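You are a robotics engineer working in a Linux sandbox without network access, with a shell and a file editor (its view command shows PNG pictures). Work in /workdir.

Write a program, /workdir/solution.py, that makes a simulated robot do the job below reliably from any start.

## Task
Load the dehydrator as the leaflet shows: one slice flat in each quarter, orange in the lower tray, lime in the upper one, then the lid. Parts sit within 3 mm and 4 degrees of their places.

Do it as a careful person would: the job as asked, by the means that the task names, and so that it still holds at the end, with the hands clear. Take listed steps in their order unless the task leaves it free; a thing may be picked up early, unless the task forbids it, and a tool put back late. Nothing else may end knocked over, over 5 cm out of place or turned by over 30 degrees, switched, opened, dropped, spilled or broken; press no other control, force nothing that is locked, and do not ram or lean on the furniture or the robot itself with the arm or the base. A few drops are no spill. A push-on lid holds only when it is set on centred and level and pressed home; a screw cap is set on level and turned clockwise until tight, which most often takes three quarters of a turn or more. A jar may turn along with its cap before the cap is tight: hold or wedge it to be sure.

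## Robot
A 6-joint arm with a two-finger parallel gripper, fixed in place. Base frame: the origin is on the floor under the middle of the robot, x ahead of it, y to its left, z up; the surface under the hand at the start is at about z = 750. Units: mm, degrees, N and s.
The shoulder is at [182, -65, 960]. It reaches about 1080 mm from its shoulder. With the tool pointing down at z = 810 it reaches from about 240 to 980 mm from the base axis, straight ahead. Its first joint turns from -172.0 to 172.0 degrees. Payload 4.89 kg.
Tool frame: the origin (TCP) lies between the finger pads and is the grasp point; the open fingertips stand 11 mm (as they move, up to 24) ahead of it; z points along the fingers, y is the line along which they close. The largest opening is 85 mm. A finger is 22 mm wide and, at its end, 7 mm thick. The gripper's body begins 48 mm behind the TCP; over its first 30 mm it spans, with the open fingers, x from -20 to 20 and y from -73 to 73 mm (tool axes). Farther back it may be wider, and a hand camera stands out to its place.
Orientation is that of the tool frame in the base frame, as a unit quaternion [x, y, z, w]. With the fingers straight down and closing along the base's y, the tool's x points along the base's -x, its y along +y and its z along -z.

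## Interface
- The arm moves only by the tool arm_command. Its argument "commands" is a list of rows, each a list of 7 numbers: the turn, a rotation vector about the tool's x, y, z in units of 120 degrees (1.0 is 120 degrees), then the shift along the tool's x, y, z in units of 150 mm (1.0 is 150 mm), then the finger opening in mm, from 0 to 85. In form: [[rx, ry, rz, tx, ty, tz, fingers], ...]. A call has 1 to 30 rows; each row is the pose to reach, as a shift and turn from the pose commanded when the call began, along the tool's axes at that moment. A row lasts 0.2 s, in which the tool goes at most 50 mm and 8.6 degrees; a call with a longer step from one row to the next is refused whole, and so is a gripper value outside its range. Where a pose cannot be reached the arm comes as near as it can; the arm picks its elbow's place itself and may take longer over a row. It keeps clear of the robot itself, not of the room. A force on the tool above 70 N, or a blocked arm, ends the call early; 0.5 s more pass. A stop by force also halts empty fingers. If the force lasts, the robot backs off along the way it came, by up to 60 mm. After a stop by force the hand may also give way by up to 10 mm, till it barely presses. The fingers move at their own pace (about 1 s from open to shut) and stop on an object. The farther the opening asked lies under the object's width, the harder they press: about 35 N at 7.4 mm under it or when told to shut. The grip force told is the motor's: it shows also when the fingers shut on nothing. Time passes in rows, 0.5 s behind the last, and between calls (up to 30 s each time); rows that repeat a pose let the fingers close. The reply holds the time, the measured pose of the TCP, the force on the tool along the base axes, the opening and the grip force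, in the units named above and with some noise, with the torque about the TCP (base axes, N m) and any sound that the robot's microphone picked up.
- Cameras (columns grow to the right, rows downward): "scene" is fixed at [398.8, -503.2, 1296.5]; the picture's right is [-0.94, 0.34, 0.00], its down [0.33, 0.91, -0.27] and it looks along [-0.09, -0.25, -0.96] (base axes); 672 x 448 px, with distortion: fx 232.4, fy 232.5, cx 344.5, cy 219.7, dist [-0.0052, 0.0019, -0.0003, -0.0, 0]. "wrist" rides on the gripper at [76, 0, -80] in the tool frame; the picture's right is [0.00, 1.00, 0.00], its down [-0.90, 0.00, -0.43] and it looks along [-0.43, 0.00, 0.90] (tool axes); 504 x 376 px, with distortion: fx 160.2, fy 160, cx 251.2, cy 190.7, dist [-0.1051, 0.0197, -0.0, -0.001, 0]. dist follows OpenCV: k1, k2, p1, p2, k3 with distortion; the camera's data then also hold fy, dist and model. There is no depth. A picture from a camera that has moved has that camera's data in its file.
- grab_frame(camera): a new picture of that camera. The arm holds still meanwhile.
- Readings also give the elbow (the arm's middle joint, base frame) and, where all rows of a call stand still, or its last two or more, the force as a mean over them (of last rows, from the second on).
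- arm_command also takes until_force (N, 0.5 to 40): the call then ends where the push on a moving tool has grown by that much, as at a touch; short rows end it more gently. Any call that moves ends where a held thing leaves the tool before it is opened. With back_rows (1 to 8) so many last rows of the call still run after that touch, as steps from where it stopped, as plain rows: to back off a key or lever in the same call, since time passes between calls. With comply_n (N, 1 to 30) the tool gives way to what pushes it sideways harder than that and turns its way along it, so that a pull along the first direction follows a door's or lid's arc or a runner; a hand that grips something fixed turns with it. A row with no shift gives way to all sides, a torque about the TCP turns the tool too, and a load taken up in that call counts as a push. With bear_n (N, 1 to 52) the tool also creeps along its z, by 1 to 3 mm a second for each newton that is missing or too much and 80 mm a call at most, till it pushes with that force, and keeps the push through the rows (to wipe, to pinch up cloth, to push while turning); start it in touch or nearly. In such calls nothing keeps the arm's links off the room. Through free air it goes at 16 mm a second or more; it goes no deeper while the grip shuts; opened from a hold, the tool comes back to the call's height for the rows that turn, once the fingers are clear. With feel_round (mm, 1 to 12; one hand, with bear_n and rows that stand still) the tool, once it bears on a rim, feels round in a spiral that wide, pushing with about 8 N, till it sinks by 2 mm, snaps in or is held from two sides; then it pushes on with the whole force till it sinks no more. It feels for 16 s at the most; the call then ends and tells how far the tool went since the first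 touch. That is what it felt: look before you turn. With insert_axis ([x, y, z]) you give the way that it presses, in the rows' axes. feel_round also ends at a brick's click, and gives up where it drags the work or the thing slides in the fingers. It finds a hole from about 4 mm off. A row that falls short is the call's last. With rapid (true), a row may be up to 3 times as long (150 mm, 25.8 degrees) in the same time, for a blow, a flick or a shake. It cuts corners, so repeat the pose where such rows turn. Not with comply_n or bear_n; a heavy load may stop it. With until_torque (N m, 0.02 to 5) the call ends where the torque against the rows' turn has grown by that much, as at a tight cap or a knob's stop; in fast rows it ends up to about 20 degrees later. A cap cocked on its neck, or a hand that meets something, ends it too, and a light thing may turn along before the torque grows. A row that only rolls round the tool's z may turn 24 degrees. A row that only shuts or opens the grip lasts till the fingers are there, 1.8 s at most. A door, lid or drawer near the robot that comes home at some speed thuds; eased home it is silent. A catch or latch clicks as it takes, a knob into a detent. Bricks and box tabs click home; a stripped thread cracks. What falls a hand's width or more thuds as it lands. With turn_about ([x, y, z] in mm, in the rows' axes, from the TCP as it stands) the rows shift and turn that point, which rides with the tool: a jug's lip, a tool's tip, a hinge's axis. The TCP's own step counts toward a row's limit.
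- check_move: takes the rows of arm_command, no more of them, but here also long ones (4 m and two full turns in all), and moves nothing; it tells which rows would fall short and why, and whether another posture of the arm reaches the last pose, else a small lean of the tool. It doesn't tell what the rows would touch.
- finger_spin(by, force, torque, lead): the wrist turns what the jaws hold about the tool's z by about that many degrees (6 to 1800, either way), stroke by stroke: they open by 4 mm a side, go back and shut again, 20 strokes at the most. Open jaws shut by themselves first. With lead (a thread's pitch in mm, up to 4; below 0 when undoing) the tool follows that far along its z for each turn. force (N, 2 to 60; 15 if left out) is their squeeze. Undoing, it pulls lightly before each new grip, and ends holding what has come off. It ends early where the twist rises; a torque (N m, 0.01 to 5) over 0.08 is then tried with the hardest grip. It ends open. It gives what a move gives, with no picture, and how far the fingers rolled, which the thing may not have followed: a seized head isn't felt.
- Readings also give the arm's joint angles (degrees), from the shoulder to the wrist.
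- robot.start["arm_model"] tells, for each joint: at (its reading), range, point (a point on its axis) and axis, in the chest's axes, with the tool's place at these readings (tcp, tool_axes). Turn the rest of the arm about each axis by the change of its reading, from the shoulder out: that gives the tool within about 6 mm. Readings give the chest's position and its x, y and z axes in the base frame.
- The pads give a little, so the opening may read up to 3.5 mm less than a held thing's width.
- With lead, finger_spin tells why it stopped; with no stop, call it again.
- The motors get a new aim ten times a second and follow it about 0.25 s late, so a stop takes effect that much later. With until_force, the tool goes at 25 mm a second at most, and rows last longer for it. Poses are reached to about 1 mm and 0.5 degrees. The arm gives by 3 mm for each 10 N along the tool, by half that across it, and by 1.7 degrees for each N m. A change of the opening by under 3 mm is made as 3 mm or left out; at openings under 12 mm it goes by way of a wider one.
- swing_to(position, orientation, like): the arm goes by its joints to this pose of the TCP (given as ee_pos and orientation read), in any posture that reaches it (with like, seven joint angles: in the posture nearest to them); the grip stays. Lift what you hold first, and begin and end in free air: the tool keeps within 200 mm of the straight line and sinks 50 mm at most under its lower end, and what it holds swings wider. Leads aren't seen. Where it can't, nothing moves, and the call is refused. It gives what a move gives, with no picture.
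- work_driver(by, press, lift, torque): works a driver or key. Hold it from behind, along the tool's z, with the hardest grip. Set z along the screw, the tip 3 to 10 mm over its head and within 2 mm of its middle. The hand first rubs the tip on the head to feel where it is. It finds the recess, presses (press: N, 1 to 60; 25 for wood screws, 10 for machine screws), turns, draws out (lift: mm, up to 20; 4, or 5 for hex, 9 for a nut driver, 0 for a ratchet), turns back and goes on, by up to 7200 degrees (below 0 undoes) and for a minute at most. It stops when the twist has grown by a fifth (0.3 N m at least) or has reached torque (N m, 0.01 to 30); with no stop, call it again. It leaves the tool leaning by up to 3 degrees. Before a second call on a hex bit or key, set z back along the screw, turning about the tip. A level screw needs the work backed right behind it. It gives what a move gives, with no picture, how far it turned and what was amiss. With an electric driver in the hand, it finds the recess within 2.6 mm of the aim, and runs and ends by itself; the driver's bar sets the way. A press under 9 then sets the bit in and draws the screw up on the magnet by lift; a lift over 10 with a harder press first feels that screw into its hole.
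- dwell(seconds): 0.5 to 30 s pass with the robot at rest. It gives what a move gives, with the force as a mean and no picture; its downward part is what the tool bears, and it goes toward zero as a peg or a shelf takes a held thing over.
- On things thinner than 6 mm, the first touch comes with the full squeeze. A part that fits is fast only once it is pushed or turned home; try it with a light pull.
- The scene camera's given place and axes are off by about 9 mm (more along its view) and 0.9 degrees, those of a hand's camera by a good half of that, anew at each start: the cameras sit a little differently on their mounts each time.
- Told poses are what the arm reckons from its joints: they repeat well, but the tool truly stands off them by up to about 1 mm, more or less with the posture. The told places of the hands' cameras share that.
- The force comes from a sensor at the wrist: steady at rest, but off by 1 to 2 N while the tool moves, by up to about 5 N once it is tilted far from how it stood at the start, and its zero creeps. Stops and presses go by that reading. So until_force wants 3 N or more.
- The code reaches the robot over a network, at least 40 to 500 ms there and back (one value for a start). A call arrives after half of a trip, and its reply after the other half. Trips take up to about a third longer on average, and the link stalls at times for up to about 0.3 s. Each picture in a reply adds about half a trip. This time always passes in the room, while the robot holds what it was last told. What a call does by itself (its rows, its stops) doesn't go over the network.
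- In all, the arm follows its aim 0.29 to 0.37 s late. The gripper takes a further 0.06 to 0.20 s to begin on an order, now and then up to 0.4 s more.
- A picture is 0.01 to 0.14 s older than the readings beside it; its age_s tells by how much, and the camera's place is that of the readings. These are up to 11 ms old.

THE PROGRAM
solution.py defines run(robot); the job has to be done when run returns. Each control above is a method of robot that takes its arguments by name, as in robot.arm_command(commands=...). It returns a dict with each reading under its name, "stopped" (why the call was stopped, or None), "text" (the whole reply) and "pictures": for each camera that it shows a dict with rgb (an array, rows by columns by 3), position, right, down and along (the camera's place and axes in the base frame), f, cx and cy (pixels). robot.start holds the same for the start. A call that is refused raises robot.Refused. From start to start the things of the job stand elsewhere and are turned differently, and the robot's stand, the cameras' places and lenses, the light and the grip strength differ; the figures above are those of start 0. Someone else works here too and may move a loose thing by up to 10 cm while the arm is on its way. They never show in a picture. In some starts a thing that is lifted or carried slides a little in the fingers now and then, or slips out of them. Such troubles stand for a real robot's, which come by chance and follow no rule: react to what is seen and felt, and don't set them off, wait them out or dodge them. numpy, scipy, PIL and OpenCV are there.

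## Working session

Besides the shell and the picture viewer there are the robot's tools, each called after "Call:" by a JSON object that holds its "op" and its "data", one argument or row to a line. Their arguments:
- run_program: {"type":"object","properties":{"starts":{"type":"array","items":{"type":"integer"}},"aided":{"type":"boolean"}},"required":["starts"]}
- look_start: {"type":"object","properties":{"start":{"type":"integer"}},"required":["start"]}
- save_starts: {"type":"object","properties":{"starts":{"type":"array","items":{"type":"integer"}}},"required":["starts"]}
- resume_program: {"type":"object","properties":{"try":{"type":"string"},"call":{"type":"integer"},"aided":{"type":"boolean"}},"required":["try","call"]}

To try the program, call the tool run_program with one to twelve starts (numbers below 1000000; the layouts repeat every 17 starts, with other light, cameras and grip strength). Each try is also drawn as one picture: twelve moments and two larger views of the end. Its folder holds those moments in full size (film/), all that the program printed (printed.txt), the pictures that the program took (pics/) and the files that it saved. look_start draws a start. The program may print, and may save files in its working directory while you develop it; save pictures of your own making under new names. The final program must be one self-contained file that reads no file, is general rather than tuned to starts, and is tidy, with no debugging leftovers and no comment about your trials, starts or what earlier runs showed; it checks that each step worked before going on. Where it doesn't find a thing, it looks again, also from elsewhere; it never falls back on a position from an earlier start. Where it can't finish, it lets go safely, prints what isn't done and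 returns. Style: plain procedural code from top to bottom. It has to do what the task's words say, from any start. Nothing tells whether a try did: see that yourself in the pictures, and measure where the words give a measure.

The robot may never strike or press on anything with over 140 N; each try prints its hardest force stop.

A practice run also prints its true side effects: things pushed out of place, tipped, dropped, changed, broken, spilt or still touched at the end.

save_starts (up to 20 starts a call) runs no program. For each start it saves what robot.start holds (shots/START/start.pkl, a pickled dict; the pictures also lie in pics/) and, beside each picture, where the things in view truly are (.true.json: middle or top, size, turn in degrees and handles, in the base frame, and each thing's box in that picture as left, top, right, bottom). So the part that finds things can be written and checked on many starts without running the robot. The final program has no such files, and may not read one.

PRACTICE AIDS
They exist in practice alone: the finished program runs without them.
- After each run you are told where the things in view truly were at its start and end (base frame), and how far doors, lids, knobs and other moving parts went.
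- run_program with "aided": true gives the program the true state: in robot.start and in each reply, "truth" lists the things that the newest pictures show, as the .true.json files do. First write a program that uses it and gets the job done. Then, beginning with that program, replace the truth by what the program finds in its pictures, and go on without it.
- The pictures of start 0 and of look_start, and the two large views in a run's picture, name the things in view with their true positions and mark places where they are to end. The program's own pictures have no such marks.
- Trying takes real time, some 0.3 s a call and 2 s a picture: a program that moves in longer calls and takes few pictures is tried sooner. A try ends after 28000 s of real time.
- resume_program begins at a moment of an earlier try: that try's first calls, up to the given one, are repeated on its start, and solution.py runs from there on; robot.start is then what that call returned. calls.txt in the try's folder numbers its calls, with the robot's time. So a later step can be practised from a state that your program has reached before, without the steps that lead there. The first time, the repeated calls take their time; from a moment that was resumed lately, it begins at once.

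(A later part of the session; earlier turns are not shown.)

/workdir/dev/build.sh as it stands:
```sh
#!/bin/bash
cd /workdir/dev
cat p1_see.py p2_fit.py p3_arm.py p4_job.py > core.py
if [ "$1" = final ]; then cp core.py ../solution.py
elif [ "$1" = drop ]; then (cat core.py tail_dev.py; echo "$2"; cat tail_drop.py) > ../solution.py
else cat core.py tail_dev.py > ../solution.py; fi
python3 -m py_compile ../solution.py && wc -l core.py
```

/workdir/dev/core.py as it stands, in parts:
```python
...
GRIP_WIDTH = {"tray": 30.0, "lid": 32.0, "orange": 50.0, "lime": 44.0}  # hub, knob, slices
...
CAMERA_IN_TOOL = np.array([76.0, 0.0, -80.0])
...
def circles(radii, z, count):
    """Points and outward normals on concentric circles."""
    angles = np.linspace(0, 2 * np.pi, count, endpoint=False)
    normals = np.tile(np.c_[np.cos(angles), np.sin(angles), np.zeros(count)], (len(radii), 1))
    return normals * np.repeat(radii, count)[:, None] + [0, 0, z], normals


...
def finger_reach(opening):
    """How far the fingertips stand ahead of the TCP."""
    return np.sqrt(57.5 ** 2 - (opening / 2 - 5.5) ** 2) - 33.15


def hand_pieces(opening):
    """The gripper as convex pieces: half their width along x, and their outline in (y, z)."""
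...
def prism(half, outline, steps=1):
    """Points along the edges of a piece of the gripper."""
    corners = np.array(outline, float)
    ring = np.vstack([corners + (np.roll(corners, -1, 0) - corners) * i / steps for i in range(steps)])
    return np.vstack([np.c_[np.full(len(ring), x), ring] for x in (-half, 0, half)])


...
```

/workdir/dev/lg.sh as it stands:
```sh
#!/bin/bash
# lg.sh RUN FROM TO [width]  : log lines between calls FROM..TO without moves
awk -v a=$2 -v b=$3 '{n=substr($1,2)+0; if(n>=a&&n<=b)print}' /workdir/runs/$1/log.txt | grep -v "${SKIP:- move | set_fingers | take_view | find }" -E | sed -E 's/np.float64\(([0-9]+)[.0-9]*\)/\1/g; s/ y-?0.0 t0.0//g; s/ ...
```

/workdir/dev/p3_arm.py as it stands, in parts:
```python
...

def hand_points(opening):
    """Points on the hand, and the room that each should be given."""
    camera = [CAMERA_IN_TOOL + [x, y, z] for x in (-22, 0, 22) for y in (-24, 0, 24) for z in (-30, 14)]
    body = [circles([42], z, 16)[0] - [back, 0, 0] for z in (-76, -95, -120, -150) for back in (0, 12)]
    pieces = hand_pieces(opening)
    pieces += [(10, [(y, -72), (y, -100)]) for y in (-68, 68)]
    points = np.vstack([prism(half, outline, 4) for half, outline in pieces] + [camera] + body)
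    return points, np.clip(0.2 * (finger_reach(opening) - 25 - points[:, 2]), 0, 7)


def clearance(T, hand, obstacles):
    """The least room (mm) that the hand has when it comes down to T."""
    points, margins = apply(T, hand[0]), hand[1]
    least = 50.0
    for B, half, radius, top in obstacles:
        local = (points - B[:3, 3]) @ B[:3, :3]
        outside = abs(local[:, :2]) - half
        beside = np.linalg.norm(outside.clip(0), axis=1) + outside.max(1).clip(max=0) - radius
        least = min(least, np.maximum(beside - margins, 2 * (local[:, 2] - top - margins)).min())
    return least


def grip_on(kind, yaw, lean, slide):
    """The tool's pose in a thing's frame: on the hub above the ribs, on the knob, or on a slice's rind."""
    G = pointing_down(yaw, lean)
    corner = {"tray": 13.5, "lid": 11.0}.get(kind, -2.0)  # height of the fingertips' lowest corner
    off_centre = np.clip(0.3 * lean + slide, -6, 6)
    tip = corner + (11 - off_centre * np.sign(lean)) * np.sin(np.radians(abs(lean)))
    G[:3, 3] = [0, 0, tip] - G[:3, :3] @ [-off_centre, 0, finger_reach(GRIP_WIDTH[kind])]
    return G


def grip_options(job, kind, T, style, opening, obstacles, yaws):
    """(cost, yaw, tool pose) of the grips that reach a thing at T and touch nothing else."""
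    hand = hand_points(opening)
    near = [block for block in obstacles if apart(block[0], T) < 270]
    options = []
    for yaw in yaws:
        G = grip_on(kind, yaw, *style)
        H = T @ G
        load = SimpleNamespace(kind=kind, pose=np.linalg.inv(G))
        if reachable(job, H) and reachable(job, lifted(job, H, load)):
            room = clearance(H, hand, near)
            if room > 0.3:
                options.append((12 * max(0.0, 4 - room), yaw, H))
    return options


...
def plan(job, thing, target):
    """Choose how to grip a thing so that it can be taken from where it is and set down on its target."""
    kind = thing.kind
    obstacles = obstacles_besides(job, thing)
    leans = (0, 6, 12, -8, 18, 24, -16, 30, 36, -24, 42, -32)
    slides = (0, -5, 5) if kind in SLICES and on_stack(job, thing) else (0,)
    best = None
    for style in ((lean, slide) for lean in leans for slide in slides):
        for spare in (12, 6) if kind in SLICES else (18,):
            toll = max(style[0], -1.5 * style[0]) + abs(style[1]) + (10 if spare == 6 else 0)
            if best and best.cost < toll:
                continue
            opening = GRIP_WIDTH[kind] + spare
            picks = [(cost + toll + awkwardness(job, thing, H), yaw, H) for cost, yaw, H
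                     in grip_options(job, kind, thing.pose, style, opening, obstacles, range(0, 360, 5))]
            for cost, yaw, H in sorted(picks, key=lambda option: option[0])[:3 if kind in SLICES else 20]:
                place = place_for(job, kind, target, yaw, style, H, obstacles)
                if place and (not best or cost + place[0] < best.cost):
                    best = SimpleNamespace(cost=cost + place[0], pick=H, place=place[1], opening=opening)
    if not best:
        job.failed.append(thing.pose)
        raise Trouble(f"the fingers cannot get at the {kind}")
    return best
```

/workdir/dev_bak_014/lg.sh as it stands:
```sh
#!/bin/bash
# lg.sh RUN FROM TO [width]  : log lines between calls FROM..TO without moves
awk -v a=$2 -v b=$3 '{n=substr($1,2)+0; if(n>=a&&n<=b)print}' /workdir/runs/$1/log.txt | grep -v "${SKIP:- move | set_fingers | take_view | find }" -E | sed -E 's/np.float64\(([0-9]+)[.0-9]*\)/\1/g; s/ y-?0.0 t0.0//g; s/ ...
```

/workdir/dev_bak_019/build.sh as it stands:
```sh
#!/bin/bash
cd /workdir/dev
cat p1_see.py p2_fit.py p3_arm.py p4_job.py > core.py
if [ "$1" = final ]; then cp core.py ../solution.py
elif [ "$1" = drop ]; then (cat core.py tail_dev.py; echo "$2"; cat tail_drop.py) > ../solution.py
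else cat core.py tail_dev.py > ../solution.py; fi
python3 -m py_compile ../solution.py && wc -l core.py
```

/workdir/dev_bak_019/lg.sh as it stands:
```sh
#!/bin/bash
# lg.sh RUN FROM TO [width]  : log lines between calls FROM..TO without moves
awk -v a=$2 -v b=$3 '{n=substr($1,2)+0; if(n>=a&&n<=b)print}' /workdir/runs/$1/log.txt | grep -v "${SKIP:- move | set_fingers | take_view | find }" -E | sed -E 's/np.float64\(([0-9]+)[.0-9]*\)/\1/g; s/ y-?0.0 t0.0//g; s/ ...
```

```bash
cd /workdir/dev; cat p3_arm.py p4_job.py | sed -n 315,502p
```

```text
    across = np.cross(long_way(trays), [0, 0, 1]) if len(trays) > 1 else outwards
    job.middle = level(*(middle if trays else 750 * outwards[:2]), job.table)
    job.inwards = across * np.sign(across @ outwards) if abs(across @ outwards) > 0.5 else outwards


def facing_robot(job):
    return np.degrees(np.arctan2(-job.inwards[1], -job.inwards[0]))


def off_axis(job, thing):
    """How far a thing lies from the dehydrator's axis, towards the nearest of its four sides."""
    return abs(apply(np.linalg.inv(job.stack[0].pose), thing.pose[:3, 3])[:2]).max()


def on_stack(job, thing):
    """Whether a thing lies on or in the dehydrator."""
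    if not job.stack:
        return False
    return off_axis(job, thing) < 88 if thing.kind in SLICES else apart(thing.pose, job.stack[0].pose) < 160


def is_stacked(job, thing):
    """Whether a thing is one of the parts that have been fitted already."""
    return any(np.linalg.norm(thing.pose[:3, 3] - part.pose[:3, 3]) < 12 for part in job.stack[1:])


def survey(job, attempt):
    """Look over the worktop, each attempt from another place, and renew the list of loose things."""
    side, distance, turn = [(0, 350, 0), (250, 300, 0), (-250, 300, 0), (0, 270, -60),
                            (480, 330, 0), (-480, 330, -30)][attempt % 6]
    T = pose(side * np.cross(job.inwards, [0, 0, 1]) - 30 * job.inwards) @ job.middle
    T[:2, 3] *= min(1.0, 830 / np.hypot(*T[:2, 3]))
    view = look_down(job, T, distance, heading=facing_robot(job) + turn)
    seen = [thing for thing in glimpse(view, ("tray", "lid", "base") + SLICES, T, 600, job.table)
            if in_range(job, thing.pose) and not on_stack(job, thing)]
    for thing in seen:
        remember(job, thing)
    for kind in SLICES:
        row = [thing for thing in seen if thing.kind == kind]
        if len(row) >= 3:
            job.rows[kind] = long_way(row[:4])


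def find_parts(job):
    """Look round until all loose things have been seen, so that the hand can keep clear of them."""
    for attempt in range(3):
        survey(job, attempt)
        kinds = [thing.kind for thing in job.loose]
        if kinds.count("tray") >= 2 and "lid" in kinds and sum(kind in SLICES for kind in kinds) >= 8:
            return


def remember(job, thing):
    """Put a thing on the list of loose things, in place of what was thought to be there."""
    room = 20 if thing.kind in SLICES else 100
    job.loose = [other for other in job.loose
                 if (other.kind in SLICES) != (thing.kind in SLICES) or apart(other.pose, thing.pose) > room]
    job.loose.append(thing)


def forget(job, thing):
    job.loose = [other for other in job.loose if other is not thing]


def top_of(kind, T):
    return raised(level(*T[:3, 3]), HEIGHT[kind])


def perch(job, thing):
    """The height of a tray's hub or rim, in a list, if a slice lies over one of them."""
    off = off_axis(job, thing)
    return [HUB_TOP] if off < 15 else [HEIGHT["tray"]] if 58 < off < 88 else []


def floors(job, thing):
    """The heights at which a thing can lie flat at its place."""
    if thing.kind not in SLICES:
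        rim = [seat(job)[2, 3], seat(job)[2, 3] + NESTING] if on_stack(job, thing) else []
        return rim + [job.table]
    if on_stack(job, thing) and len(job.stack) > 1:
        return [job.stack[-1].pose[2, 3] + z for z in perch(job, thing) + [TRAY_FLOOR]]
    return [job.table + RACK_HEIGHT, job.table, job.table + TRAY_FLOOR]


def second_look(job, thing):
    """Measure a slice's height and tilt with one more picture from the side."""
    kind, first, (x, y) = thing.kind, thing.marks[0].view, thing.pose[:2, 3]
    towards = job.stack[0].pose[:3, 3] - (0 if on_stack(job, thing) else 400) * job.inwards
    aside = (towards - thing.pose[:3, 3]) * [1, 1, 0]
    views = [first, look_down(job, top_of(kind, thing.pose), 160, 100 * aside / np.linalg.norm(aside))]
    guesses = [thing.pose] + [level(x, y, propped(kind, z, tilt)) @ T
                              for tilt in (0, 14, 30) for z in floors(job, thing) for T in tilted(tilt)]
    fits = []
    for guess in guesses:
        fits.append(fit(views, kind, guess, rise=10, tilt=15, windows=(5.0, 3.0, 2.0, 2.0)))
        if fits[-1].quality > 0.82:
            break
    thing = max(fits, key=lambda other: other.quality)
    height = thing.pose[2, 3]
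    floor = min(floors(job, thing), key=lambda z: abs(z - height))
    if height < min(floors(job, thing)) + 1.5 or (abs(floor - height) < 3 and tilt_of(thing.pose) < 5):
        thing.pose = level(*fit([first], kind, level(*thing.pose[:2, 3], floor)).pose[:2, 3], floor)
    return thing


def things_near(job, view, guess):
    """The loose things of a guess's kind that a view of its place shows, flat or else askew."""
    kind, inside = guess.kind, on_stack(job, guess)
    if kind in SLICES:
        radius, count, rise, likely = 20 if inside else 125, 5, 3, floors(job, guess)[:2]
    else:
        radius, count, rise, likely = 125, 2, 10, floors(job, guess)[:1]
    searches = [(likely, (0,)), (floors(job, guess), (0, 10, 21, 33))]
    if not job.stack:  # the worktop's height has not been felt yet
        searches = [(job.table + np.array([-12, -6, 0, 6, 12]), (0,))]
    for heights, tilts in searches:
        found = spot(view, kind, guess.pose, radius, heights, count, tilts, rise=rise, tilt=8)
        if kind not in SLICES:
            found = [thing for thing in found if not is_stacked(job, thing)]
        elif not inside:
            found = [thing for thing in found if has_colour(view, thing) and not on_stack(job, thing)]
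        if any(apart(thing.pose, guess.pose) < HALF_SIZE[kind] * 1.5 for thing in found):
            break
    return found


def examine(job, guess):
    """Look closely where a thing is thought to be. Gives the nearest one of its kind, measured, or None."""
    kind = guess.kind
    forget(job, guess)
    for _ in range(3):
        distance = 170 if kind in SLICES else 190
        facing = guess.pose[:3, 2] * [1, 1, 0] * (0 if kind in SLICES else distance)
        view = look_down(job, top_of(kind, guess.pose), distance, facing)
        found = things_near(job, view, guess)
        job.loose = [other for other in job.loose if other.kind != kind or apart(other.pose, guess.pose) > 75
                     or not in_sight(view, other.pose[:3, 3])]
        if not found:
            return None
        for other in found:
            remember(job, other)
        thing = min(found, key=lambda other: apart(other.pose, guess.pose))
        forget(job, thing)
        if apart(thing.pose, guess.pose) < 30 and (kind in SLICES or tilt_of(thing.pose) < tilt_of(guess.pose) + 8):
            break
        guess = thing
    if kind in SLICES:
        thing = second_look(job, thing)
    elif tilt_of(thing.pose) < 1:
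        thing.pose = level(*thing.pose[:3, 3], yaw_of(thing.pose))
    if not is_there(thing):
        return None
    remember(job, thing)
    return thing


def find(job, kind, rank):
    """A loose thing of this kind, measured closely; the one that ranks lowest is tried first."""
    for attempt in range(7):
        for _ in range(5):
            guesses = [thing for thing in job.loose if thing.kind == kind]
            thing = guesses and examine(job, min(guesses, key=rank))
            if thing:
                return thing
        survey(job, attempt)
    raise Trouble(f"no {kind} was found")


def feel_table(job, base):
    """The worktop's height, from a light touch on the base's floor."""
    probes = [level(*base.pose[:2, 3], safe_height(job) + 24) @ pointing_down(yaw_of(job.hand), lean)
              for lean in (0, 10, 20)]
    job.opening = 0.0
    travel(job, next((T for T in probes if reachable(job, T)), probes[0]))
    set_fingers(job, 0)
    if not move(job, raised(job.hand, -55), 3.0, feel=4):
        raise Trouble("the base's floor was not felt")
    return apply(job.hand, [[x, 0, finger_reach(0)] for x in (-11, 11)])[:, 2].min() - BASE_FLOOR


def calibrate(job):
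    """Find the base, feel its height, and learn from several views of it how the camera sits on the hand."""
    base = find(job, "base", lambda thing: -thing.quality)
    table, fits = None, []
    for turn, distance, side in ((45, 150, 0), (0, 190, 90), (0, 190, -90), (-45, 270, 0), (-100, 130, 0),
                                 (-170, 190, 0)):
        shift = apply(level(0, 0, 0, facing_robot(job)), (0, side, 0))
        view = look_down(job, top_of("base", base.pose), distance, shift, facing_robot(job) + turn)
```

```bash
cd /workdir/dev; ls ../runs/024_start61; grep -n -E "DROP|TROUBLE|slipped" ../runs/024_start61/log.txt | cut -c1-200 | head -30; cat ../runs/024_start61/printed.txt | tail -30 | cut -c1-200
```

```text
calls.txt
film
film.png
log.txt
pics
printed.txt
solution.py
views.pkl
95:[60 107s] DROP orange (466.4,-786.0,861.8 y-0.0 t0.0)
98:[62 109s] fill_tray [orange] TROUBLE the orange was dropped on purpose
128:[80 134s] DROP orange (569.2,-680.2,861.9 y-0.0 t0.3)
131:[82 137s] fill_tray [orange] TROUBLE the orange was dropped on purpose
404:[239 354s] DROP lime (407.8,-719.1,883.8 y0.0 t0.2)
407:[241 356s] fill_tray [lime] TROUBLE the lime was dropped on purpose
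437:[259 387s] move [(427.0,-739.3,905.0 y45.7 t0.0) 25.0] TROUBLE the lime slipped out of the fingers
438:[259 387s] put_slice [(428.3,-740.4,840.0 y0.7 t0.0) (428.3,-740.4,859.9 y45.7 t0.0)] TROUBLE the lime slipped out of the fingers
439:[259 387s] fill_tray [lime] TROUBLE the lime slipped out of the fingers
461:[273 400s] check_stack [] TROUBLE the dehydrator was not found again
462:[273 400s] check_slices [lime] TROUBLE the dehydrator was not found again
463:[273 400s] fill_tray [lime] TROUBLE the dehydrator was not found again
483:[286 411s] check_stack [] TROUBLE the dehydrator was not found again
484:[286 411s] check_slices [lime] TROUBLE the dehydrator was not found again
485:[286 411s] fill_tray [lime] TROUBLE the dehydrator was not found again
505:[299 423s] check_stack [] TROUBLE the dehydrator was not found again
506:[299 423s] check_slices [lime] TROUBLE the dehydrator was not found again
507:[299 423s] fill_tray [lime] TROUBLE the dehydrator was not found again
527:[312 435s] check_stack [] TROUBLE the dehydrator was not found again
528:[312 435s] check_slices [lime] TROUBLE the dehydrator was not found again
529:[312 435s] fill_tray [lime] TROUBLE the dehydrator was not found again
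549:[325 446s] check_stack [] TROUBLE the dehydrator was not found again
550:[325 446s] check_slices [lime] TROUBLE the dehydrator was not found again
551:[325 446s] fill_tray [lime] TROUBLE the dehydrator was not found again
571:[338 458s] check_stack [] TROUBLE the dehydrator was not found again
572:[338 458s] check_slices [lime] TROUBLE the dehydrator was not found again
573:[338 458s] fill_tray [lime] TROUBLE the dehydrator was not found again
At the orange slices: the orange was dropped on purpose.
At the orange slices: the orange was dropped on purpose.
At the lime slices: the lime was dropped on purpose.
At the lime slices: the lime slipped out of the fingers.
At the lime slices: the dehydrator was not found again.
At the lime slices: the dehydrator was not found again.
At the lime slices: the dehydrator was not found again.
At the lime slices: the dehydrator was not found again.
At the lime slices: the dehydrator was not found again.
At the lime slices: the dehydrator was not found again.
Not done: the lime slices, the lid
```

```bash
cd /workdir/dev; SKIP="take_view" ./lg.sh 024_start61 236 275 260; sed -n 236,262p ../runs/024_start61/calls.txt | cut -c1-200
```

```text
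[236 348s] set_fingers [41.0] -> None 
[237 350s] move [(282.1,-615.8,798.3 y-5.2 t6.4) 4.0] -> False at (282.1,-615.4,798.0 y-5.2 t6.4) w42.8 F4.3
[237 350s] pick [lime(282.7,-616.2,765.0)q0.99 cost 9.3 pick (282.2,-616.1,786.0 y-5.0 t6.0) place (429.0,-822.1,861.0 y-44.2 t6.0) open 56.0] -> None 
[238 352s] move [(282.1,-615.4,906.1 y-5.2 t6.4) 25.0] -> False at (282.6,-615.6,906.5 y-5.2 t6.4) w42.8 F4.4
[239 354s] move [(406.8,-719.4,906.1 y-5.2 t6.4) 25.0] -> False at (407.3,-718.8,905.1 y-5.2 t6.3) w42.8 F4.2
[239 354s] DROP lime (407.8,-719.1,883.8 y0.0 t0.2)
[240 355s] set_fingers [52.0] -> None 
[241 356s] set_fingers [41.0] -> None 
[241 356s] fill_tray [lime] TROUBLE the lime was dropped on purpose
[243 359s] set_fingers [48.5] -> None 
[244 360s] move [(407.3,-719.3,906.1 y-5.2 t6.4) 15.0] -> False at (407.2,-719.4,906.7 y-5.2 t6.4) w48.8 F0.2
[244 360s] let_go [] -> None 
[245 361s] move [(407.5,-775.1,968.0 y-5.2 t0.0) 45.0] -> False at (407.1,-775.7,967.9 y-5.3 t0.3) w85.2 F0.1
[246 361s] TRUTH [('lime', 413, -729, 842, -135, 0)]
[246 361s] follow_stack [(469.5,-780.8,833.1 y0.8 t0.0)] -> None 
[246 361s] check_stack [] -> view63 [base(470.1,-781.1,751.0 y0.7 t0.0)q1.00 tray(469.8,-781.2,808.0 y0.6 t0.0)q0.94 tray(469.5,-780.8,833.0 y0.8 t0.0)q0.96]
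[246 361s] spot [lime (469.5,-780.8,833.0 y0.8 t0.0) 95 [857.5 863.0] 6] -> [lime(509.1,-818.3,857.5)q0.81] 
[246 361s] spot [lime (512.0,-822.2,840.0) 15 [840.0] 1] -> [lime(511.3,-821.9,840.1)q0.81] 
[246 361s] spot [lime (414.2,-729.0,840.0) 15 [840.0] 1] -> [lime(414.3,-728.5,840.0 y-0.0 t0.1)q1.00] 
[246 361s] check_slices [lime] -> [[(429.3,-822.4,840.0 y0.7 t0.0) (428.3,-740.4,840.0 y0.7 t0.0) (510.3,-739.4,840.0 y0.7 t0.0)] [lime(414.3,-728.5,840.0 y-0.0 t0.1)q1.00]] [base(470.1,-781.1,751.0 y0.7 t0.0)q1.00 tray(469.8,-781.2,808.0 y0.6 t0.0)q0.94 tray(
[247 363s] move [(351.1,-722.7,936.0 y-5.3 t0.0) 45.0] -> False at (351.6,-721.6,935.8 y-5.2 t0.3) w85.2 F0.0
[248 363s] spot [lime (414.3,-728.5,840.0 y-0.0 t0.1) 20 [840.0] 5 [0]] -> [lime(414.8,-728.7,839.9 y0.0 t1.5)q0.98] 
[249 364s] move [(423.5,-791.7,925.9 y-5.2 t0.0) 45.0] -> False at (423.3,-791.7,926.1 y-5.2 t0.2) w85.2 F0.1
[250 364s] second_look [lime(414.8,-728.7,839.9 y0.0 t1.5)q0.98] -> lime(414.8,-728.6,840.0)q0.99 
[250 364s] examine [lime(414.3,-728.5,840.0 y-0.0 t0.1)q1.00] -> lime(414.8,-728.6,840.0)q0.99 
[250 364s] plan [lime(414.8,-728.6,840.0)q0.99 (428.3,-740.4,840.0 y0.7 t0.0)] -> cost 34.8 pick (414.8,-728.6,859.9 y90.0 t0.0) place (428.3,-740.4,859.9 y45.7 t0.0) open 56.0 
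[251 375s] move [(414.8,-728.6,905.0 y90.0 t0.0) 45.0] -> False at (415.1,-729.2,904.2 y90.0 t0.2) w56.4 F0.0
[252 376s] move [(414.8,-728.6,887.9 y90.0 t0.0)] -> False at (413.8,-728.3,888.7 y89.8 t0.3) w56.4 F0.1
[254 379s] move [(414.8,-728.6,856.8 y90.0 t0.0) 4.0] -> True at (415.3,-729.2,860.0 y89.8 t0.2) w56.4 F0.0 feel
[255 379s] move [(414.8,-728.6,863.2 y90.0 t0.0)] -> False at (414.2,-728.0,862.6 y90.4 t0.3) w56.4 F0.1
[256 382s] set_fingers [41.0] -> None 
[257 383s] move [(413.2,-728.7,875.3 y90.4 t0.3) 4.0] -> False at (414.1,-728.6,874.3 y90.4 t0.3) w45.2 F13.4
[257 383s] pick [lime(414.8,-728.6,840.0)q0.99 cost 34.8 pick (414.8,-728.6,859.9 y90.0 t0.0) place (428.3,-740.4,859.9 y45.7 t0.0) open 56.0] -> None 
[258 384s] move [(414.1,-728.6,905.0 y90.4 t0.3) 25.0] -> False at (414.4,-728.2,905.2 y90.4 t0.2) w45.6 F14.3
[259 387s] move [(427.0,-739.3,905.0 y45.7 t0.0) 25.0] TROUBLE the lime slipped out of the fingers
[259 387s] put_slice [(428.3,-740.4,840.0 y0.7 t0.0) (428.3,-740.4,859.9 y45.7 t0.0)] TROUBLE the lime slipped out of the fingers
[259 387s] fill_tray [lime] TROUBLE the lime slipped out of the fingers
[260 388s] set_fingers [48.5] -> None 
[261 389s] move [(428.8,-738.3,907.6 y47.4 t0.5) 15.0] -> False at (428.8,-738.3,907.6 y47.5 t0.5) w53.2 F13.5
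[261 389s] let_go [] -> None 
[262 390s] move [(410.0,-799.6,968.0 y17.5 t0.0) 45.0] -> False at (406.8,-800.5,965.8 y15.7 t0.3) w85.2 F0.0
[263 390s] TRUTH [('base', 474, -788, 781, 174, 0), ('tray', 473, -790, 822, 174, 0), ('orange', 428, -827, 817, -162, 0), ('orange', 437, -745, 817, 134, 180), ('orange', 508, -836, 817, 158, 0), ('orange', 517, -756, 817, -113, 0), ('tray', 481, -783, 852, 1
[263 390s] spot [tray (469.5,-780.8,833.0 y0.8 t0.0) 129.5 [833.0]] -> [] 
[264 392s] move [(409.4,-797.7,968.0 y15.7 t0.0) 45.0] -> False at (409.7,-798.2,967.5 y15.9 t0.3) w85.2 F0.0
[265 392s] spot [tray (469.5,-780.8,833.0 y0.8 t0.0) 129.5 [833.0]] -> [] 
[266 394s] move [(398.2,-775.6,1073.2 y-4.1 t8.0) 45.0] -> False at (397.4,-775.4,1073.1 y-4.4 t8.1) w85.2 F0.0
[267 394s] spot [tray (469.5,-780.8,833.0 y0.8 t0.0) 210.0 [833.0]] -> [tray(482.8,-782.7,833.0 y77.1 t0.0)q0.56] 
[268 396s] move [(420.6,-777.9,968.0 y-4.4 t0.0) 45.0] -> False at (420.6,-777.8,968.5 y-4.2 t0.1) w85.2 F0.1
[269 396s] spot [tray (482.8,-782.7,833.0 y77.1 t0.0) 129.5 [833.0]] -> [] 
[270 398s] move [(431.1,-732.3,1103.2 y-44.2 t8.0) 45.0] -> False at (431.3,-732.6,1103.6 y-44.3 t7.9) w85.2 F0.0
[272 400s] move [(438.3,-739.1,968.0 y-44.3 t0.0) 45.0] -> False at (438.5,-738.9,967.6 y-44.2 t0.2) w85.2 F0.0
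[273 400s] spot [tray (483.0,-782.6,833.0 y77.0 t0.0) 129.5 [833.0]] -> [] 
[273 400s] check_stack [] TROUBLE the dehydrator was not found again
[273 400s] check_slices [lime] TROUBLE the dehydrator was not found again
[273 400s] fill_tray [lime] TROUBLE the dehydrator was not found again
[274 401s] move [(438.5,-738.9,967.6 y-44.2 t0.2) 15.0] -> False at (438.3,-739.4,967.2 y-44.2 t0.3) w85.2 F0.1
[274 401s] let_go [] -> None 
[275 402s] move [(424.7,-737.3,968.0 y-44.2 t0.0) 45.0] -> False at (424.7,-737.4,968.7 y-44.2 t0.3) w85.2 F0.0
236 348.4 s arm_command
237 349.8 s arm_command
238 351.5 s arm_command
239 353.5 s arm_command
240 354.8 s arm_command
241 356.2 s arm_command
242 357.4 s dwell
243 358.9 s arm_command
244 359.7 s arm_command
245 361.0 s arm_command
246 361.0 s grab_frame
247 362.6 s arm_command
248 362.6 s grab_frame
249 364.1 s arm_command
250 364.1 s grab_frame
251 375.1 s arm_command
252 376.0 s arm_command
253 376.0 s grab_frame
254 378.6 s arm_command
255 379.4 s arm_command
256 381.7 s arm_command
257 383.1 s arm_command
258 384.2 s arm_command
259 386.6 s arm_command
260 388.1 s arm_command
261 388.9 s arm_command
262 390.4 s arm_command
```

View /workdir/runs/024_start61/film.png

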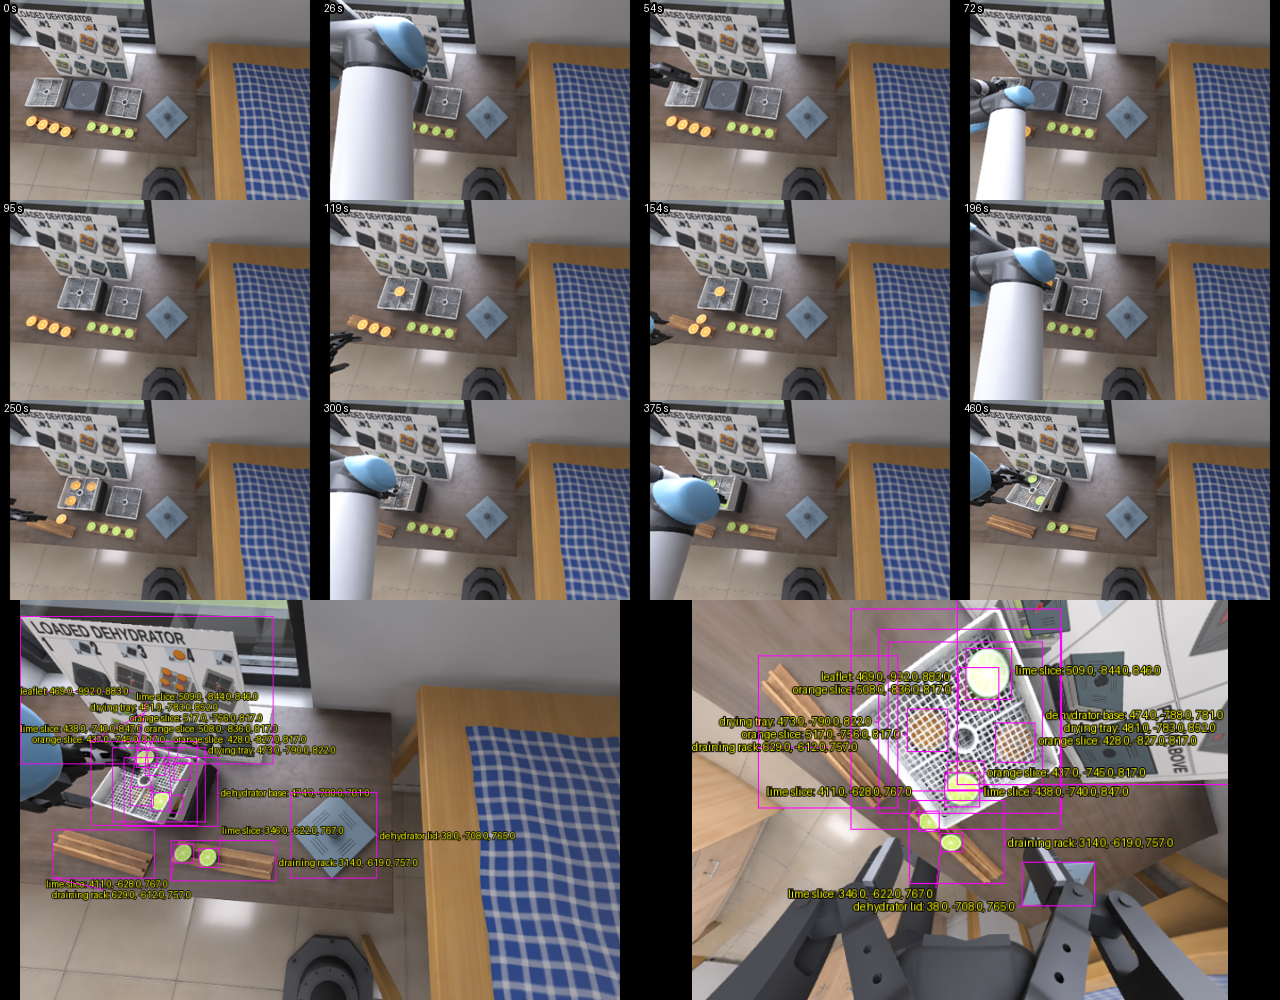

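```bash
cd /workdir/dev; cat p1_see.py | head -330
```

```text
"""Load the dehydrator: tray, four orange slices, tray, four lime slices, lid.

Poses are 4x4 matrices in the base frame (mm). A thing is a dict with its kind and
the pose of the middle of its underside. Things are found by matching models of
their edges to the pictures, and every step is looked at before the next begins.
"""
from types import SimpleNamespace

import cv2
import numpy as np
from scipy.ndimage import gaussian_filter1d
from scipy.spatial.transform import Rotation

# The parts, with heights above each one's underside.
HEIGHT = {"base": 62.0, "tray": 30.0, "lid": 30.0, "orange": 6.0, "lime": 6.0}
GRIP_WIDTH = {"tray": 30.0, "lid": 32.0, "orange": 50.0, "lime": 44.0}  # hub, knob, slices
HALF_SIZE = {"base": 84.0, "tray": 80.0, "lid": 80.0, "orange": 25.0, "lime": 22.0}
SLICES = ("orange", "lime")
BASE_FLOOR = 55.0
TRAY_FLOOR = 7.0
HUB_TOP = 24.5
RACK_HEIGHT = 14.0
NESTING = 5.0  # a tray's or the lid's foot sinks this far into the rim below
PLAY = 0.8  # and may be set this far off that rim's middle
QUARTER = 41.0  # the leaflet has each slice this far from both ribs
TABLE_GUESS = 750.0
CAMERA_IN_TOOL = np.array([76.0, 0.0, -80.0])


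class Trouble(Exception):
    """A step did not work."""


# ---------------------------------------------------------------- geometry

def pose(position=(0, 0, 0), turn=(0, 0, 0)):
    """The pose with this position and rotation vector (degrees)."""
    T = np.eye(4)
    T[:3, :3] = Rotation.from_rotvec(turn, degrees=True).as_matrix()
    T[:3, 3] = position
    return T


def level(x, y, z, yaw=0.0):
    return pose((x, y, z), (0, 0, yaw))


def raised(T, height):
    return pose((0, 0, height)) @ T


def tilted(tilt):
    """Poses that are tilted this much, to all sides."""
    angles = np.linspace(0, 2 * np.pi, 1 + tilt // 2, endpoint=False)
    return [pose(turn=(tilt * np.cos(angle), tilt * np.sin(angle), 0)) for angle in angles]


def apply(T, points):
    return np.asarray(points) @ T[:3, :3].T + T[:3, 3]


def yaw_of(T):
    return np.degrees(np.arctan2(T[1, 0], T[0, 0]))


def tilt_of(T):
    return np.degrees(np.arccos(min(1.0, abs(T[2, 2]))))


def apart(A, B):
    """Horizontal distance between two poses."""
    return np.linalg.norm(A[:2, 3] - B[:2, 3])


def turn_between(A, B):
    """Rotation vector (degrees, in A's axes) that turns A into B."""
    return Rotation.from_matrix(A[:3, :3].T @ B[:3, :3]).as_rotvec(degrees=True)


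# ---------------------------------------------------------------- edge models

def circles(radii, z, count):
    """Points and outward normals on concentric circles."""
    angles = np.linspace(0, 2 * np.pi, count, endpoint=False)
    normals = np.tile(np.c_[np.cos(angles), np.sin(angles), np.zeros(count)], (len(radii), 1))
    return normals * np.repeat(radii, count)[:, None] + [0, 0, z], normals


def squares(distances, z, spread):
    """Points and outward normals on lines that repeat every quarter turn."""
    points = np.array([[d, s, z] for d in distances for s in spread], float)
    turns = [level(0, 0, 0, yaw) for yaw in (0, 90, 180, 270)]
    return (np.vstack([apply(T, points) for T in turns]),
            np.repeat([T[:3, 0] for T in turns], len(points), axis=0))


def edges(shape, look, channel="light", coarse=True, fine=True):
    """Edges that look like a bright or dark line, like stripes, or like a step that is bright or dark inside."""
    return SimpleNamespace(points=shape[0], normals=shape[1], channel=channel, coarse=coarse, fine=fine,
                           order=1 if look.endswith("inside") else 2,
                           sign={"bright": -1, "dark": 1, "stripes": 0}[look.split()[0]])


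SIDE = np.linspace(-70, 70, 21)
MODELS = {
    "base": [edges(circles(10.8 + 6.76 * np.arange(2, 9), BASE_FLOOR, 25), "dark line", coarse=False),
             edges(circles([20, 33, 46, 59], BASE_FLOOR, 23), "stripes", fine=False),
             edges(squares([77], 58.5, SIDE), "dark line"),
             edges(squares([76], 57, SIDE), "bright inside", fine=False)],
    "tray": [edges(squares([78.4], 30, SIDE), "bright line"),
             edges(circles([13.2], HUB_TOP, 20), "bright line"),
             edges(squares([0], 12, np.linspace(24, 66, 7)), "bright line"),
             edges(squares([14, 63], 6.5, np.arange(-59.5, 60, 14)), "bright line", coarse=False)],
    "lid": [edges(squares([42, 50, 58], 9, np.linspace(-21, 21, 9)), "dark line"),
            edges(squares([79.5], 9, SIDE), "bright inside", "blue", fine=False),
            edges(circles([16], 30, 20), "dark inside", fine=False)],
    "orange": [edges(circles([23.6], 5.8, 48), "bright inside")],
    "lime": [edges(circles([20.6], 5.3, 48), "bright inside")],
}


def finger_reach(opening):
    """How far the fingertips stand ahead of the TCP."""
    return np.sqrt(57.5 ** 2 - (opening / 2 - 5.5) ** 2) - 33.15


def hand_pieces(opening):
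    """The gripper as convex pieces: half their width along x, and their outline in (y, z)."""
    y, z = opening / 2, finger_reach(opening)
    finger = [(11, [(y, z), (y + 7, z), (y + 7, z - 38), (y, z - 38)]),
              (8, [(y + 7, z - 6), (y + 14, z - 38), (y + 7, z - 38)]),
              (14, [(y + 2, z - 38), (y + 14, z - 38), (y + 31, z - 46), (y + 31, z - 57), (y + 2, z - 50)]),
              (20, [(y + 3, z - 39), (y + 14, z - 42), (24, -72), (10, -72)]),
              (10, [(y + 31, z - 48), (68, -72), (52, -72), (y + 18, z - 52)])]
    mirrored = [(half, [(-a, b) for a, b in outline]) for half, outline in finger]
    return finger + mirrored + [(20, [(-20, -48), (20, -48), (20, -72), (-20, -72)]),
                                (36, [(-25, -62), (25, -62), (25, -72), (-25, -72)])]


def prism(half, outline, steps=1):
    """Points along the edges of a piece of the gripper."""
    corners = np.array(outline, float)
    ring = np.vstack([corners + (np.roll(corners, -1, 0) - corners) * i / steps for i in range(steps)])
    return np.vstack([np.c_[np.full(len(ring), x), ring] for x in (-half, 0, half)])


# ---------------------------------------------------------------- pictures

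def make_view(picture, mount=np.eye(4)):
    """A picture with its camera's pose, corrected by mount, and the channels to search in."""
    told = np.eye(4)
    told[:3] = np.array([picture[key] for key in ("right", "down", "along", "position")]).T
    rgb = picture["rgb"].astype(np.float32)
    return SimpleNamespace(picture=picture, told=told, camera=told @ mount, rgb=rgb,
                           light=rgb.mean(2), blue=(rgb[..., 2] - rgb[..., 0]) / (rgb.mean(2) + 30),
                           hidden=np.zeros((600, 600), np.uint8))


def pinhole(camera, points):
    """Undistorted picture coordinates of points, and their depth."""
    local = (points - camera[:3, 3]) @ camera[:3, :3]
    return np.clip(local[..., :2] / np.maximum(local[..., 2:], 1.0), -2.9, 2.9), local[..., 2]


def pixels(view, points, camera=None):
    picture = view.picture
    flat, _ = pinhole(view.camera if camera is None else camera, points)
    x, y = flat[..., 0], flat[..., 1]
    k1, k2, p1, p2, k3 = picture.get("dist", np.zeros(5))
    r2 = x * x + y * y
    scale = 1 + r2 * (k1 + r2 * (k2 + r2 * k3))
    u = x * scale + 2 * p1 * x * y + p2 * (r2 + 2 * x * x)
    v = y * scale + 2 * p2 * x * y + p1 * (r2 + 2 * y * y)
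    return np.stack([picture["cx"] + picture["f"] * u, picture["cy"] + picture.get("fy", picture["f"]) * v], -1)


def hide(view, points):
    """Leave out of all matching what lies behind the convex hull of these points."""
    hull = cv2.convexHull((pinhole(view.camera, points)[0] * 100 + 300).astype(np.int32))
    cv2.fillConvexPoly(view.hidden, hull, 1)
    cv2.polylines(view.hidden, [hull], True, 1, 4)


def in_sight(view, points):
    flat, depth = pinhole(view.camera, points)
    cell = (flat * 100 + 300).astype(int)
    uv = pixels(view, points)
    inside = (uv > 2).all(-1) & (uv < np.array(view.light.shape[::-1]) - 3).all(-1)
    return inside & (depth > 20) & (abs(flat) < 2.8).all(-1) & (view.hidden[cell[..., 1], cell[..., 0]] == 0)


def sample(view, channel, points):
    """A channel's values at a two-dimensional array of points."""
    uv = np.clip(pixels(view, points), -9, 9999).astype(np.float32)
    return cv2.remap(getattr(view, channel), uv[..., 0], uv[..., 1], cv2.INTER_CUBIC,
                     borderMode=cv2.BORDER_REPLICATE)


def grain(view, T):
    """Millimetres to a pixel at this place."""
    return np.linalg.norm(T[:3, 3] - view.camera[:3, 3]) / view.picture["f"]


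# ---------------------------------------------------------------- finding things

def edge_maps(view, group, points):
    """How well each point of a plane shows the group's kind of edge, for 24 directions of its normal."""
    image = sample(view, group.channel, points)
    image = np.log(np.maximum(image, 0) + 15) if group.channel == "light" else image * 2
    image = cv2.GaussianBlur(image, (0, 0), 0.8)
    seen = cv2.erode(in_sight(view, points).astype(np.float32), np.ones((3, 3)))
    normals = [(float(np.cos(angle)), float(np.sin(angle))) for angle in np.radians(15 * np.arange(24))]
    if group.order == 1:
        dy, dx = np.gradient(image)
        scale = group.sign * seen / (np.hypot(dx, dy) + 0.03)
        maps = [(c * dx + s * dy) * scale for c, s in normals]
        return [m * m * m for m in maps]
    xx, yy, xy = (cv2.Sobel(image, cv2.CV_32F, *axes) / 4 for axes in ((2, 0), (0, 2), (1, 1)))
    scale = seen / (np.sqrt(xx * xx + yy * yy + 2 * xy * xy) + 0.012)
    maps = [(c * c * xx + 2 * c * s * xy + s * s * yy) * scale for c, s in normals[:12]]
    if group.sign == 0:
        return [1.5 * cv2.blur(abs(maps[i]) - abs(maps[i - 6]), (3, 3)) for i in range(12)] * 2
    return [group.sign * m for m in maps] * 2


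def scan(view, kind, around, radius, step, count=3, tilt=0):
    """The best matches (score, pose) of a kind within radius of the pose around, tilted this much against it."""
    span, rim = int(radius / step), int((30 if kind in SLICES else 112) / step)
    size = 2 * span + 1
    line = np.arange(-span - rim, span + rim + 1) * step
    plane = np.stack([*np.meshgrid(line, line), np.zeros((len(line), len(line)))], -1)
    yaws = [0] if kind in SLICES else np.linspace(0, 90, int(55 / step), endpoint=False)
    turns = [T @ level(0, 0, 0, yaw) for T in tilted(tilt) for yaw in yaws]
    scores = np.zeros((len(turns), size, size), np.float32)
    groups = [group for group in MODELS[kind] if group.coarse]
    for group in groups:
        z, skip, maps = group.points[0, 2], 1 + len(group.points) // 50, {}
        for score, turn in zip(scores, turns):
            cells = np.rint((apply(turn, group.points[::skip]) - [0, 0, z]) / [step, step, 2 * step]).astype(int)
            normals = apply(turn, group.normals[::skip])
            bins = np.rint(np.degrees(np.arctan2(normals[:, 1], normals[:, 0])) / 15).astype(int) % 24
            total = np.zeros_like(score)
            for (x, y, layer), direction in zip(cells + [rim, rim, 0], bins):
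                if layer not in maps:
                    maps[layer] = edge_maps(view, group, apply(around, plane + [0, 0, z + 2 * step * layer]))
                total += maps[layer][direction][y:y + size, x:x + size]
            score += total / (len(cells) * len(groups))
    best, found = scores.max(0), []
    for _ in range(count):
        y, x = np.unravel_index(best.argmax(), best.shape)
        place = level((x - span) * step, (y - span) * step, 0)
        found.append((best[y, x], around @ place @ turns[scores[:, y, x].argmax()]))
        cv2.circle(best, (int(x), int(y)), int(rim * 0.8), -1.0, -1)
    return found
```

```bash
cd /workdir/dev; cat tail_drop.py; cat t_mc.py; cat t_plan2.py | head -50
```

```text
# ======== dev only: let things fall on purpose, to practise the recovery
_pick0, _plan0, _D = pick, plan, {'n': 0}
def plan(job, thing, target):
    _D['target'] = target
    return _plan0(job, thing, target)
def pick(job, thing, grip):
    _pick0(job, thing, grip)
    rng = _D.setdefault('rng', np.random.default_rng(int(abs(job.mount[0, 3]) * 1e4) + DROP_SEED))
    if _D['n'] >= DROP_MAX or rng.random() > DROP_P[thing.kind]: return
    _D['n'] += 1
    H = lifted(job, job.hand, job.held)
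    if rng.random() < DROP_NEAR:
        off = np.r_[rng.uniform(-16, 16, 2), -rng.uniform(0, 40)]
    else:
        off = (_D['target'][:3, 3] - thing.pose[:3, 3]) * [1, 1, 0] * rng.uniform(0.1, 1.0)
    if 'DROP_AT' in globals() and thing.kind in SLICES:
        at = DROP_AT[(_D['n'] + int(abs(job.mount[1, 3]) * 1e4)) % len(DROP_AT)]
        B = job.stack[0].pose; B = level(*B[:3, 3], (yaw_of(B) + 45) % 90 - 45)
        side = 1 if thing.kind == 'orange' else -1
        off = (apply(B, (at[0] * side, at[1], 0)) - (H @ job.held.pose)[:3, 3]) * [1, 1, 0]
    move(job, H, 25.0); move(job, pose(off) @ H, 25.0)
    _log('DROP', thing.kind, _f(job.hand @ job.held.pose))
    keep = job.opening; set_fingers(job, GRIP_WIDTH[thing.kind] + 8); set_fingers(job, keep)
    raise Trouble(f"the {thing.kind} was dropped on purpose")
import os; os.environ['OMP_NUM_THREADS']='1'; os.environ['OPENBLAS_NUM_THREADS']='1'
exec(open('t_plan.py').read().split("for s in range(17):")[0])
import sys
rng=np.random.default_rng(int(sys.argv[1]))
def poly(t,h=None):
    h=HALF_SIZE[t.kind]+4 if h is None else h
    return apply(t.pose,[[-h,-h,0],[h,-h,0],[h,h,0],[-h,h,0]])[:,:2].astype(np.float32)
n=bad=0
for s in list(range(17))*int(sys.argv[2]):
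    T=things(s); base=[t for t in T if t.kind=='base'][0]
    big=[t for t in T if t.kind not in SLICES]; mv=big[rng.integers(4)]; P0=mv.pose.copy()
    for _ in range(200):
        a,r=rng.uniform(0,6.3),rng.uniform(50,100); mv.pose=pose((r*np.cos(a),r*np.sin(a),0))@P0
        if mv.pose[1,3]>base.pose[1,3]-110 and all(cv2.intersectConvexConvex(poly(mv),poly(o,32 if o.kind in SLICES else None))[0]==0 for o in T if o is not mv): break
    else: mv.pose=P0
    job=SimpleNamespace(arm=arm_sizes(d),held=None,table=750,loose=[t for t in T if t is not base],stack=[base],failed=[],rows={},middle=base.pose,inwards=np.array([0,-1.,0]),hand=level(400,-600,1000)@pointing_down(90),width=85)
    out=[]; n+=1
    for kind,t in zip(SLICES+(None,),sorted([t for t in T if t.kind=='tray'],key=lambda t:-t.pose[0,3])+[t for t in T if t.kind=='lid']):
        job.least=99; job.n=0
        try:
            look_down(job,top_of(t.kind,t.pose),190)
            g=plan(job,t,seat(job)); travel(job,g.pick); job.hand=g.pick
            job.held=SimpleNamespace(kind=t.kind,pose=np.linalg.inv(g.pick)@t.pose); forget(job,t); travel(job,g.place); job.held=None
            if job.least<-12: out.append(f'{t.kind} leeway {job.least:.0f}')
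        except Trouble as e: out.append(f'{t.kind}{t.pose[:2,3].round()} {e}')
        forget(job,t); t.pose=seat(job); job.stack.append(t)
        if kind and mv is base:
            row=sorted([x for x in T if x.kind==kind],key=lambda x:-apart(x.pose,base.pose)); job.rows[kind]=long_way(row)
            for x,q in zip(row,sorted(quarters(job),key=lambda T:-np.hypot(*T[:2,3]))):
                try: g=plan(job,x,q); job.hand=g.place
                except Trouble as e: out.append(f'{kind} at {x.pose[:2,3].round()} -> {q[:2,3].round()} XXX')
                forget(job,x)
    if out: bad+=1; print(s,mv.kind,P0[:2,3].round(),(mv.pose-P0)[:2,3].round(),'base',base.pose[:2,3].round(),out,flush=True)
print(n,bad)
exec(open('t_plan.py').read().split("for s in range(17):")[0])
for s in range(17):
    T=things(s); base=[t for t in T if t.kind=='base'][0]
    job=SimpleNamespace(arm=arm_sizes(d),held=None,table=750,loose=[t for t in T if t is not base],stack=[base],failed=[],rows={},middle=base.pose,inwards=np.array([0,-1.,0]),hand=level(400,-600,1000)@pointing_down(90),width=85)
    out=[]
    for kind,t in zip(SLICES,sorted([t for t in T if t.kind=='tray'],key=lambda t:-t.pose[0,3])):
        forget(job,t); t.pose=seat(job); job.stack.append(t)
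        row=sorted([x for x in T if x.kind==kind],key=lambda x:-apart(x.pose,base.pose)); job.rows[kind]=long_way(row)
        for x,q in zip(row,sorted(quarters(job),key=lambda T:-np.hypot(*T[:2,3]))):
            try: g=plan(job,x,q); out.append(f'{g.cost:.0f}/{tilt_of(g.pick):.0f}'); job.hand=g.place
            except Trouble as e: out.append('XXX')
            forget(job,x)
    print(s,*out)
```

```bash
cd /workdir/dev; cp -r /workdir/dev /workdir/dev_bak_024 2>/dev/null; python3 - <<'E'
import re
s=open('p3_arm.py').read()
old=s[s.index('def hand_points(opening):'):s.index('def clearance(')]
new='''def hand_points(kind, opening):
    """Points on the open hand and on its pads as they shut on a thing, and the room that each should be given."""
    camera = [CAMERA_IN_TOOL + [x, y, z] for x in (-22, 0, 22) for y in (-24, 0, 24) for z in (-30, 14)]
    body = [circles([42], z, 16)[0] - [back, 0, 0] for z in (-76, -95, -120, -150) for back in (0, 12)]
    pads = [[x, side * y, finger_reach(opening)] for x in np.linspace(-11, 11, 5) for side in (-1, 1)
            for y in np.arange(GRIP_WIDTH[kind] / 2, opening / 2 + 7, 2)]
    pieces = hand_pieces(opening)
    pieces += [(10, [(y, -72), (y, -100)]) for y in (-68, 68)]
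    points = np.vstack([prism(half, outline, 4) for half, outline in pieces] + [camera, pads] + body)
    return points, np.clip(0.2 * (finger_reach(opening) - 25 - points[:, 2]), 0, 7)


'''
s=s.replace(old,new)
s=s.replace("hand = hand_points(opening)","hand = hand_points(kind, opening)")
s=s.replace("off_centre = np.clip(0.3 * lean + slide, -6, 6)","off_centre = slide or np.clip(0.3 * lean, -6, 6)")
s=s.replace("slides = (0, -5, 5) if","slides = (0, -6, 6, -14, 14) if")
s=s.replace("+ abs(style[1]) +","+ 0.2 * style[1] ** 2 +")
open('p3_arm.py','w').write(s)
E
grep -n "hand_points\|slide" p*.py; ./build.sh; cat t_plan.py | head -30
```

```text
p3_arm.py:191:def hand_points(kind, opening):
p3_arm.py:215:def grip_on(kind, yaw, lean, slide):
p3_arm.py:219:    off_centre = slide or np.clip(0.3 * lean, -6, 6)
p3_arm.py:227:    hand = hand_points(kind, opening)
p3_arm.py:274:    slides = (0, -6, 6, -14, 14) if kind in SLICES and on_stack(job, thing) else (0,)
p3_arm.py:276:    for style in ((lean, slide) for lean in leans for slide in slides):
1215 core.py
from core import *
import core, pickle, json, time
d=pickle.load(open('../shots/0/start.pkl','rb'))
def things(s):
    out={}
    for ss in (s,s+17):
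      for c in ('scene','wrist'):
        t=json.load(open(f'../shots/{ss}/pics/000_{c}.true.json'))
        t=t if isinstance(t,list) else t.get('things',t)
        for x in t:
            k=[w for w in ('base','tray','lid','orange','lime') if w in x['name']]
            if k and 'yaw' in x: out[(k[0],*[round(v/10) for v in x['centre'][:2]])]=SimpleNamespace(kind=k[0],pose=level(*x['centre'][:2],x['centre'][2]-HEIGHT[k[0]]/2,x['yaw']))
      if len(out)>=12: break
    return list(out.values())
def fake_move(job,goal,step=45,feel=None):
    job.least=min([job.least]+[leeway(job,T) for T in path(job,job.hand,goal,step)]); job.hand=goal; job.n+=1
core.move=fake_move; core.take_view=lambda job:None; core.set_fingers=lambda job,o:None
f=lambda H:f'y{yaw_of(H):.0f} t{tilt_of(H):.0f}'
for s in range(17):
    T=things(s); base=[t for t in T if t.kind=='base'][0]
    job=SimpleNamespace(arm=arm_sizes(d),held=None,table=750,loose=[t for t in T if t is not base],stack=[base],failed=[],rows={},middle=base.pose,inwards=np.array([0,-1.,0]),hand=level(400,-600,1000)@pointing_down(90),width=85)
    out=[]
    for t in sorted([t for t in T if t.kind in('tray','lid')],key=lambda t:-t.pose[0,3]):
        job.least=99; job.n=0; t0=time.time()
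        try:
            look_down(job,top_of(t.kind,t.pose),190); lk=f(job.hand)
            g=plan(job,t,seat(job)); travel(job,g.pick); job.hand=g.pick
            job.held=SimpleNamespace(kind=t.kind,pose=np.linalg.inv(g.pick)@t.pose); forget(job,t); travel(job,g.place); job.held=None
            t.pose=seat(job); job.stack.append(t); look_down(job,top_of(t.kind,t.pose),190)
            out.append(f'{t.kind} look {lk} pick {f(g.pick)} place {f(g.place)} lee {job.least:.0f} n{job.n}')
```

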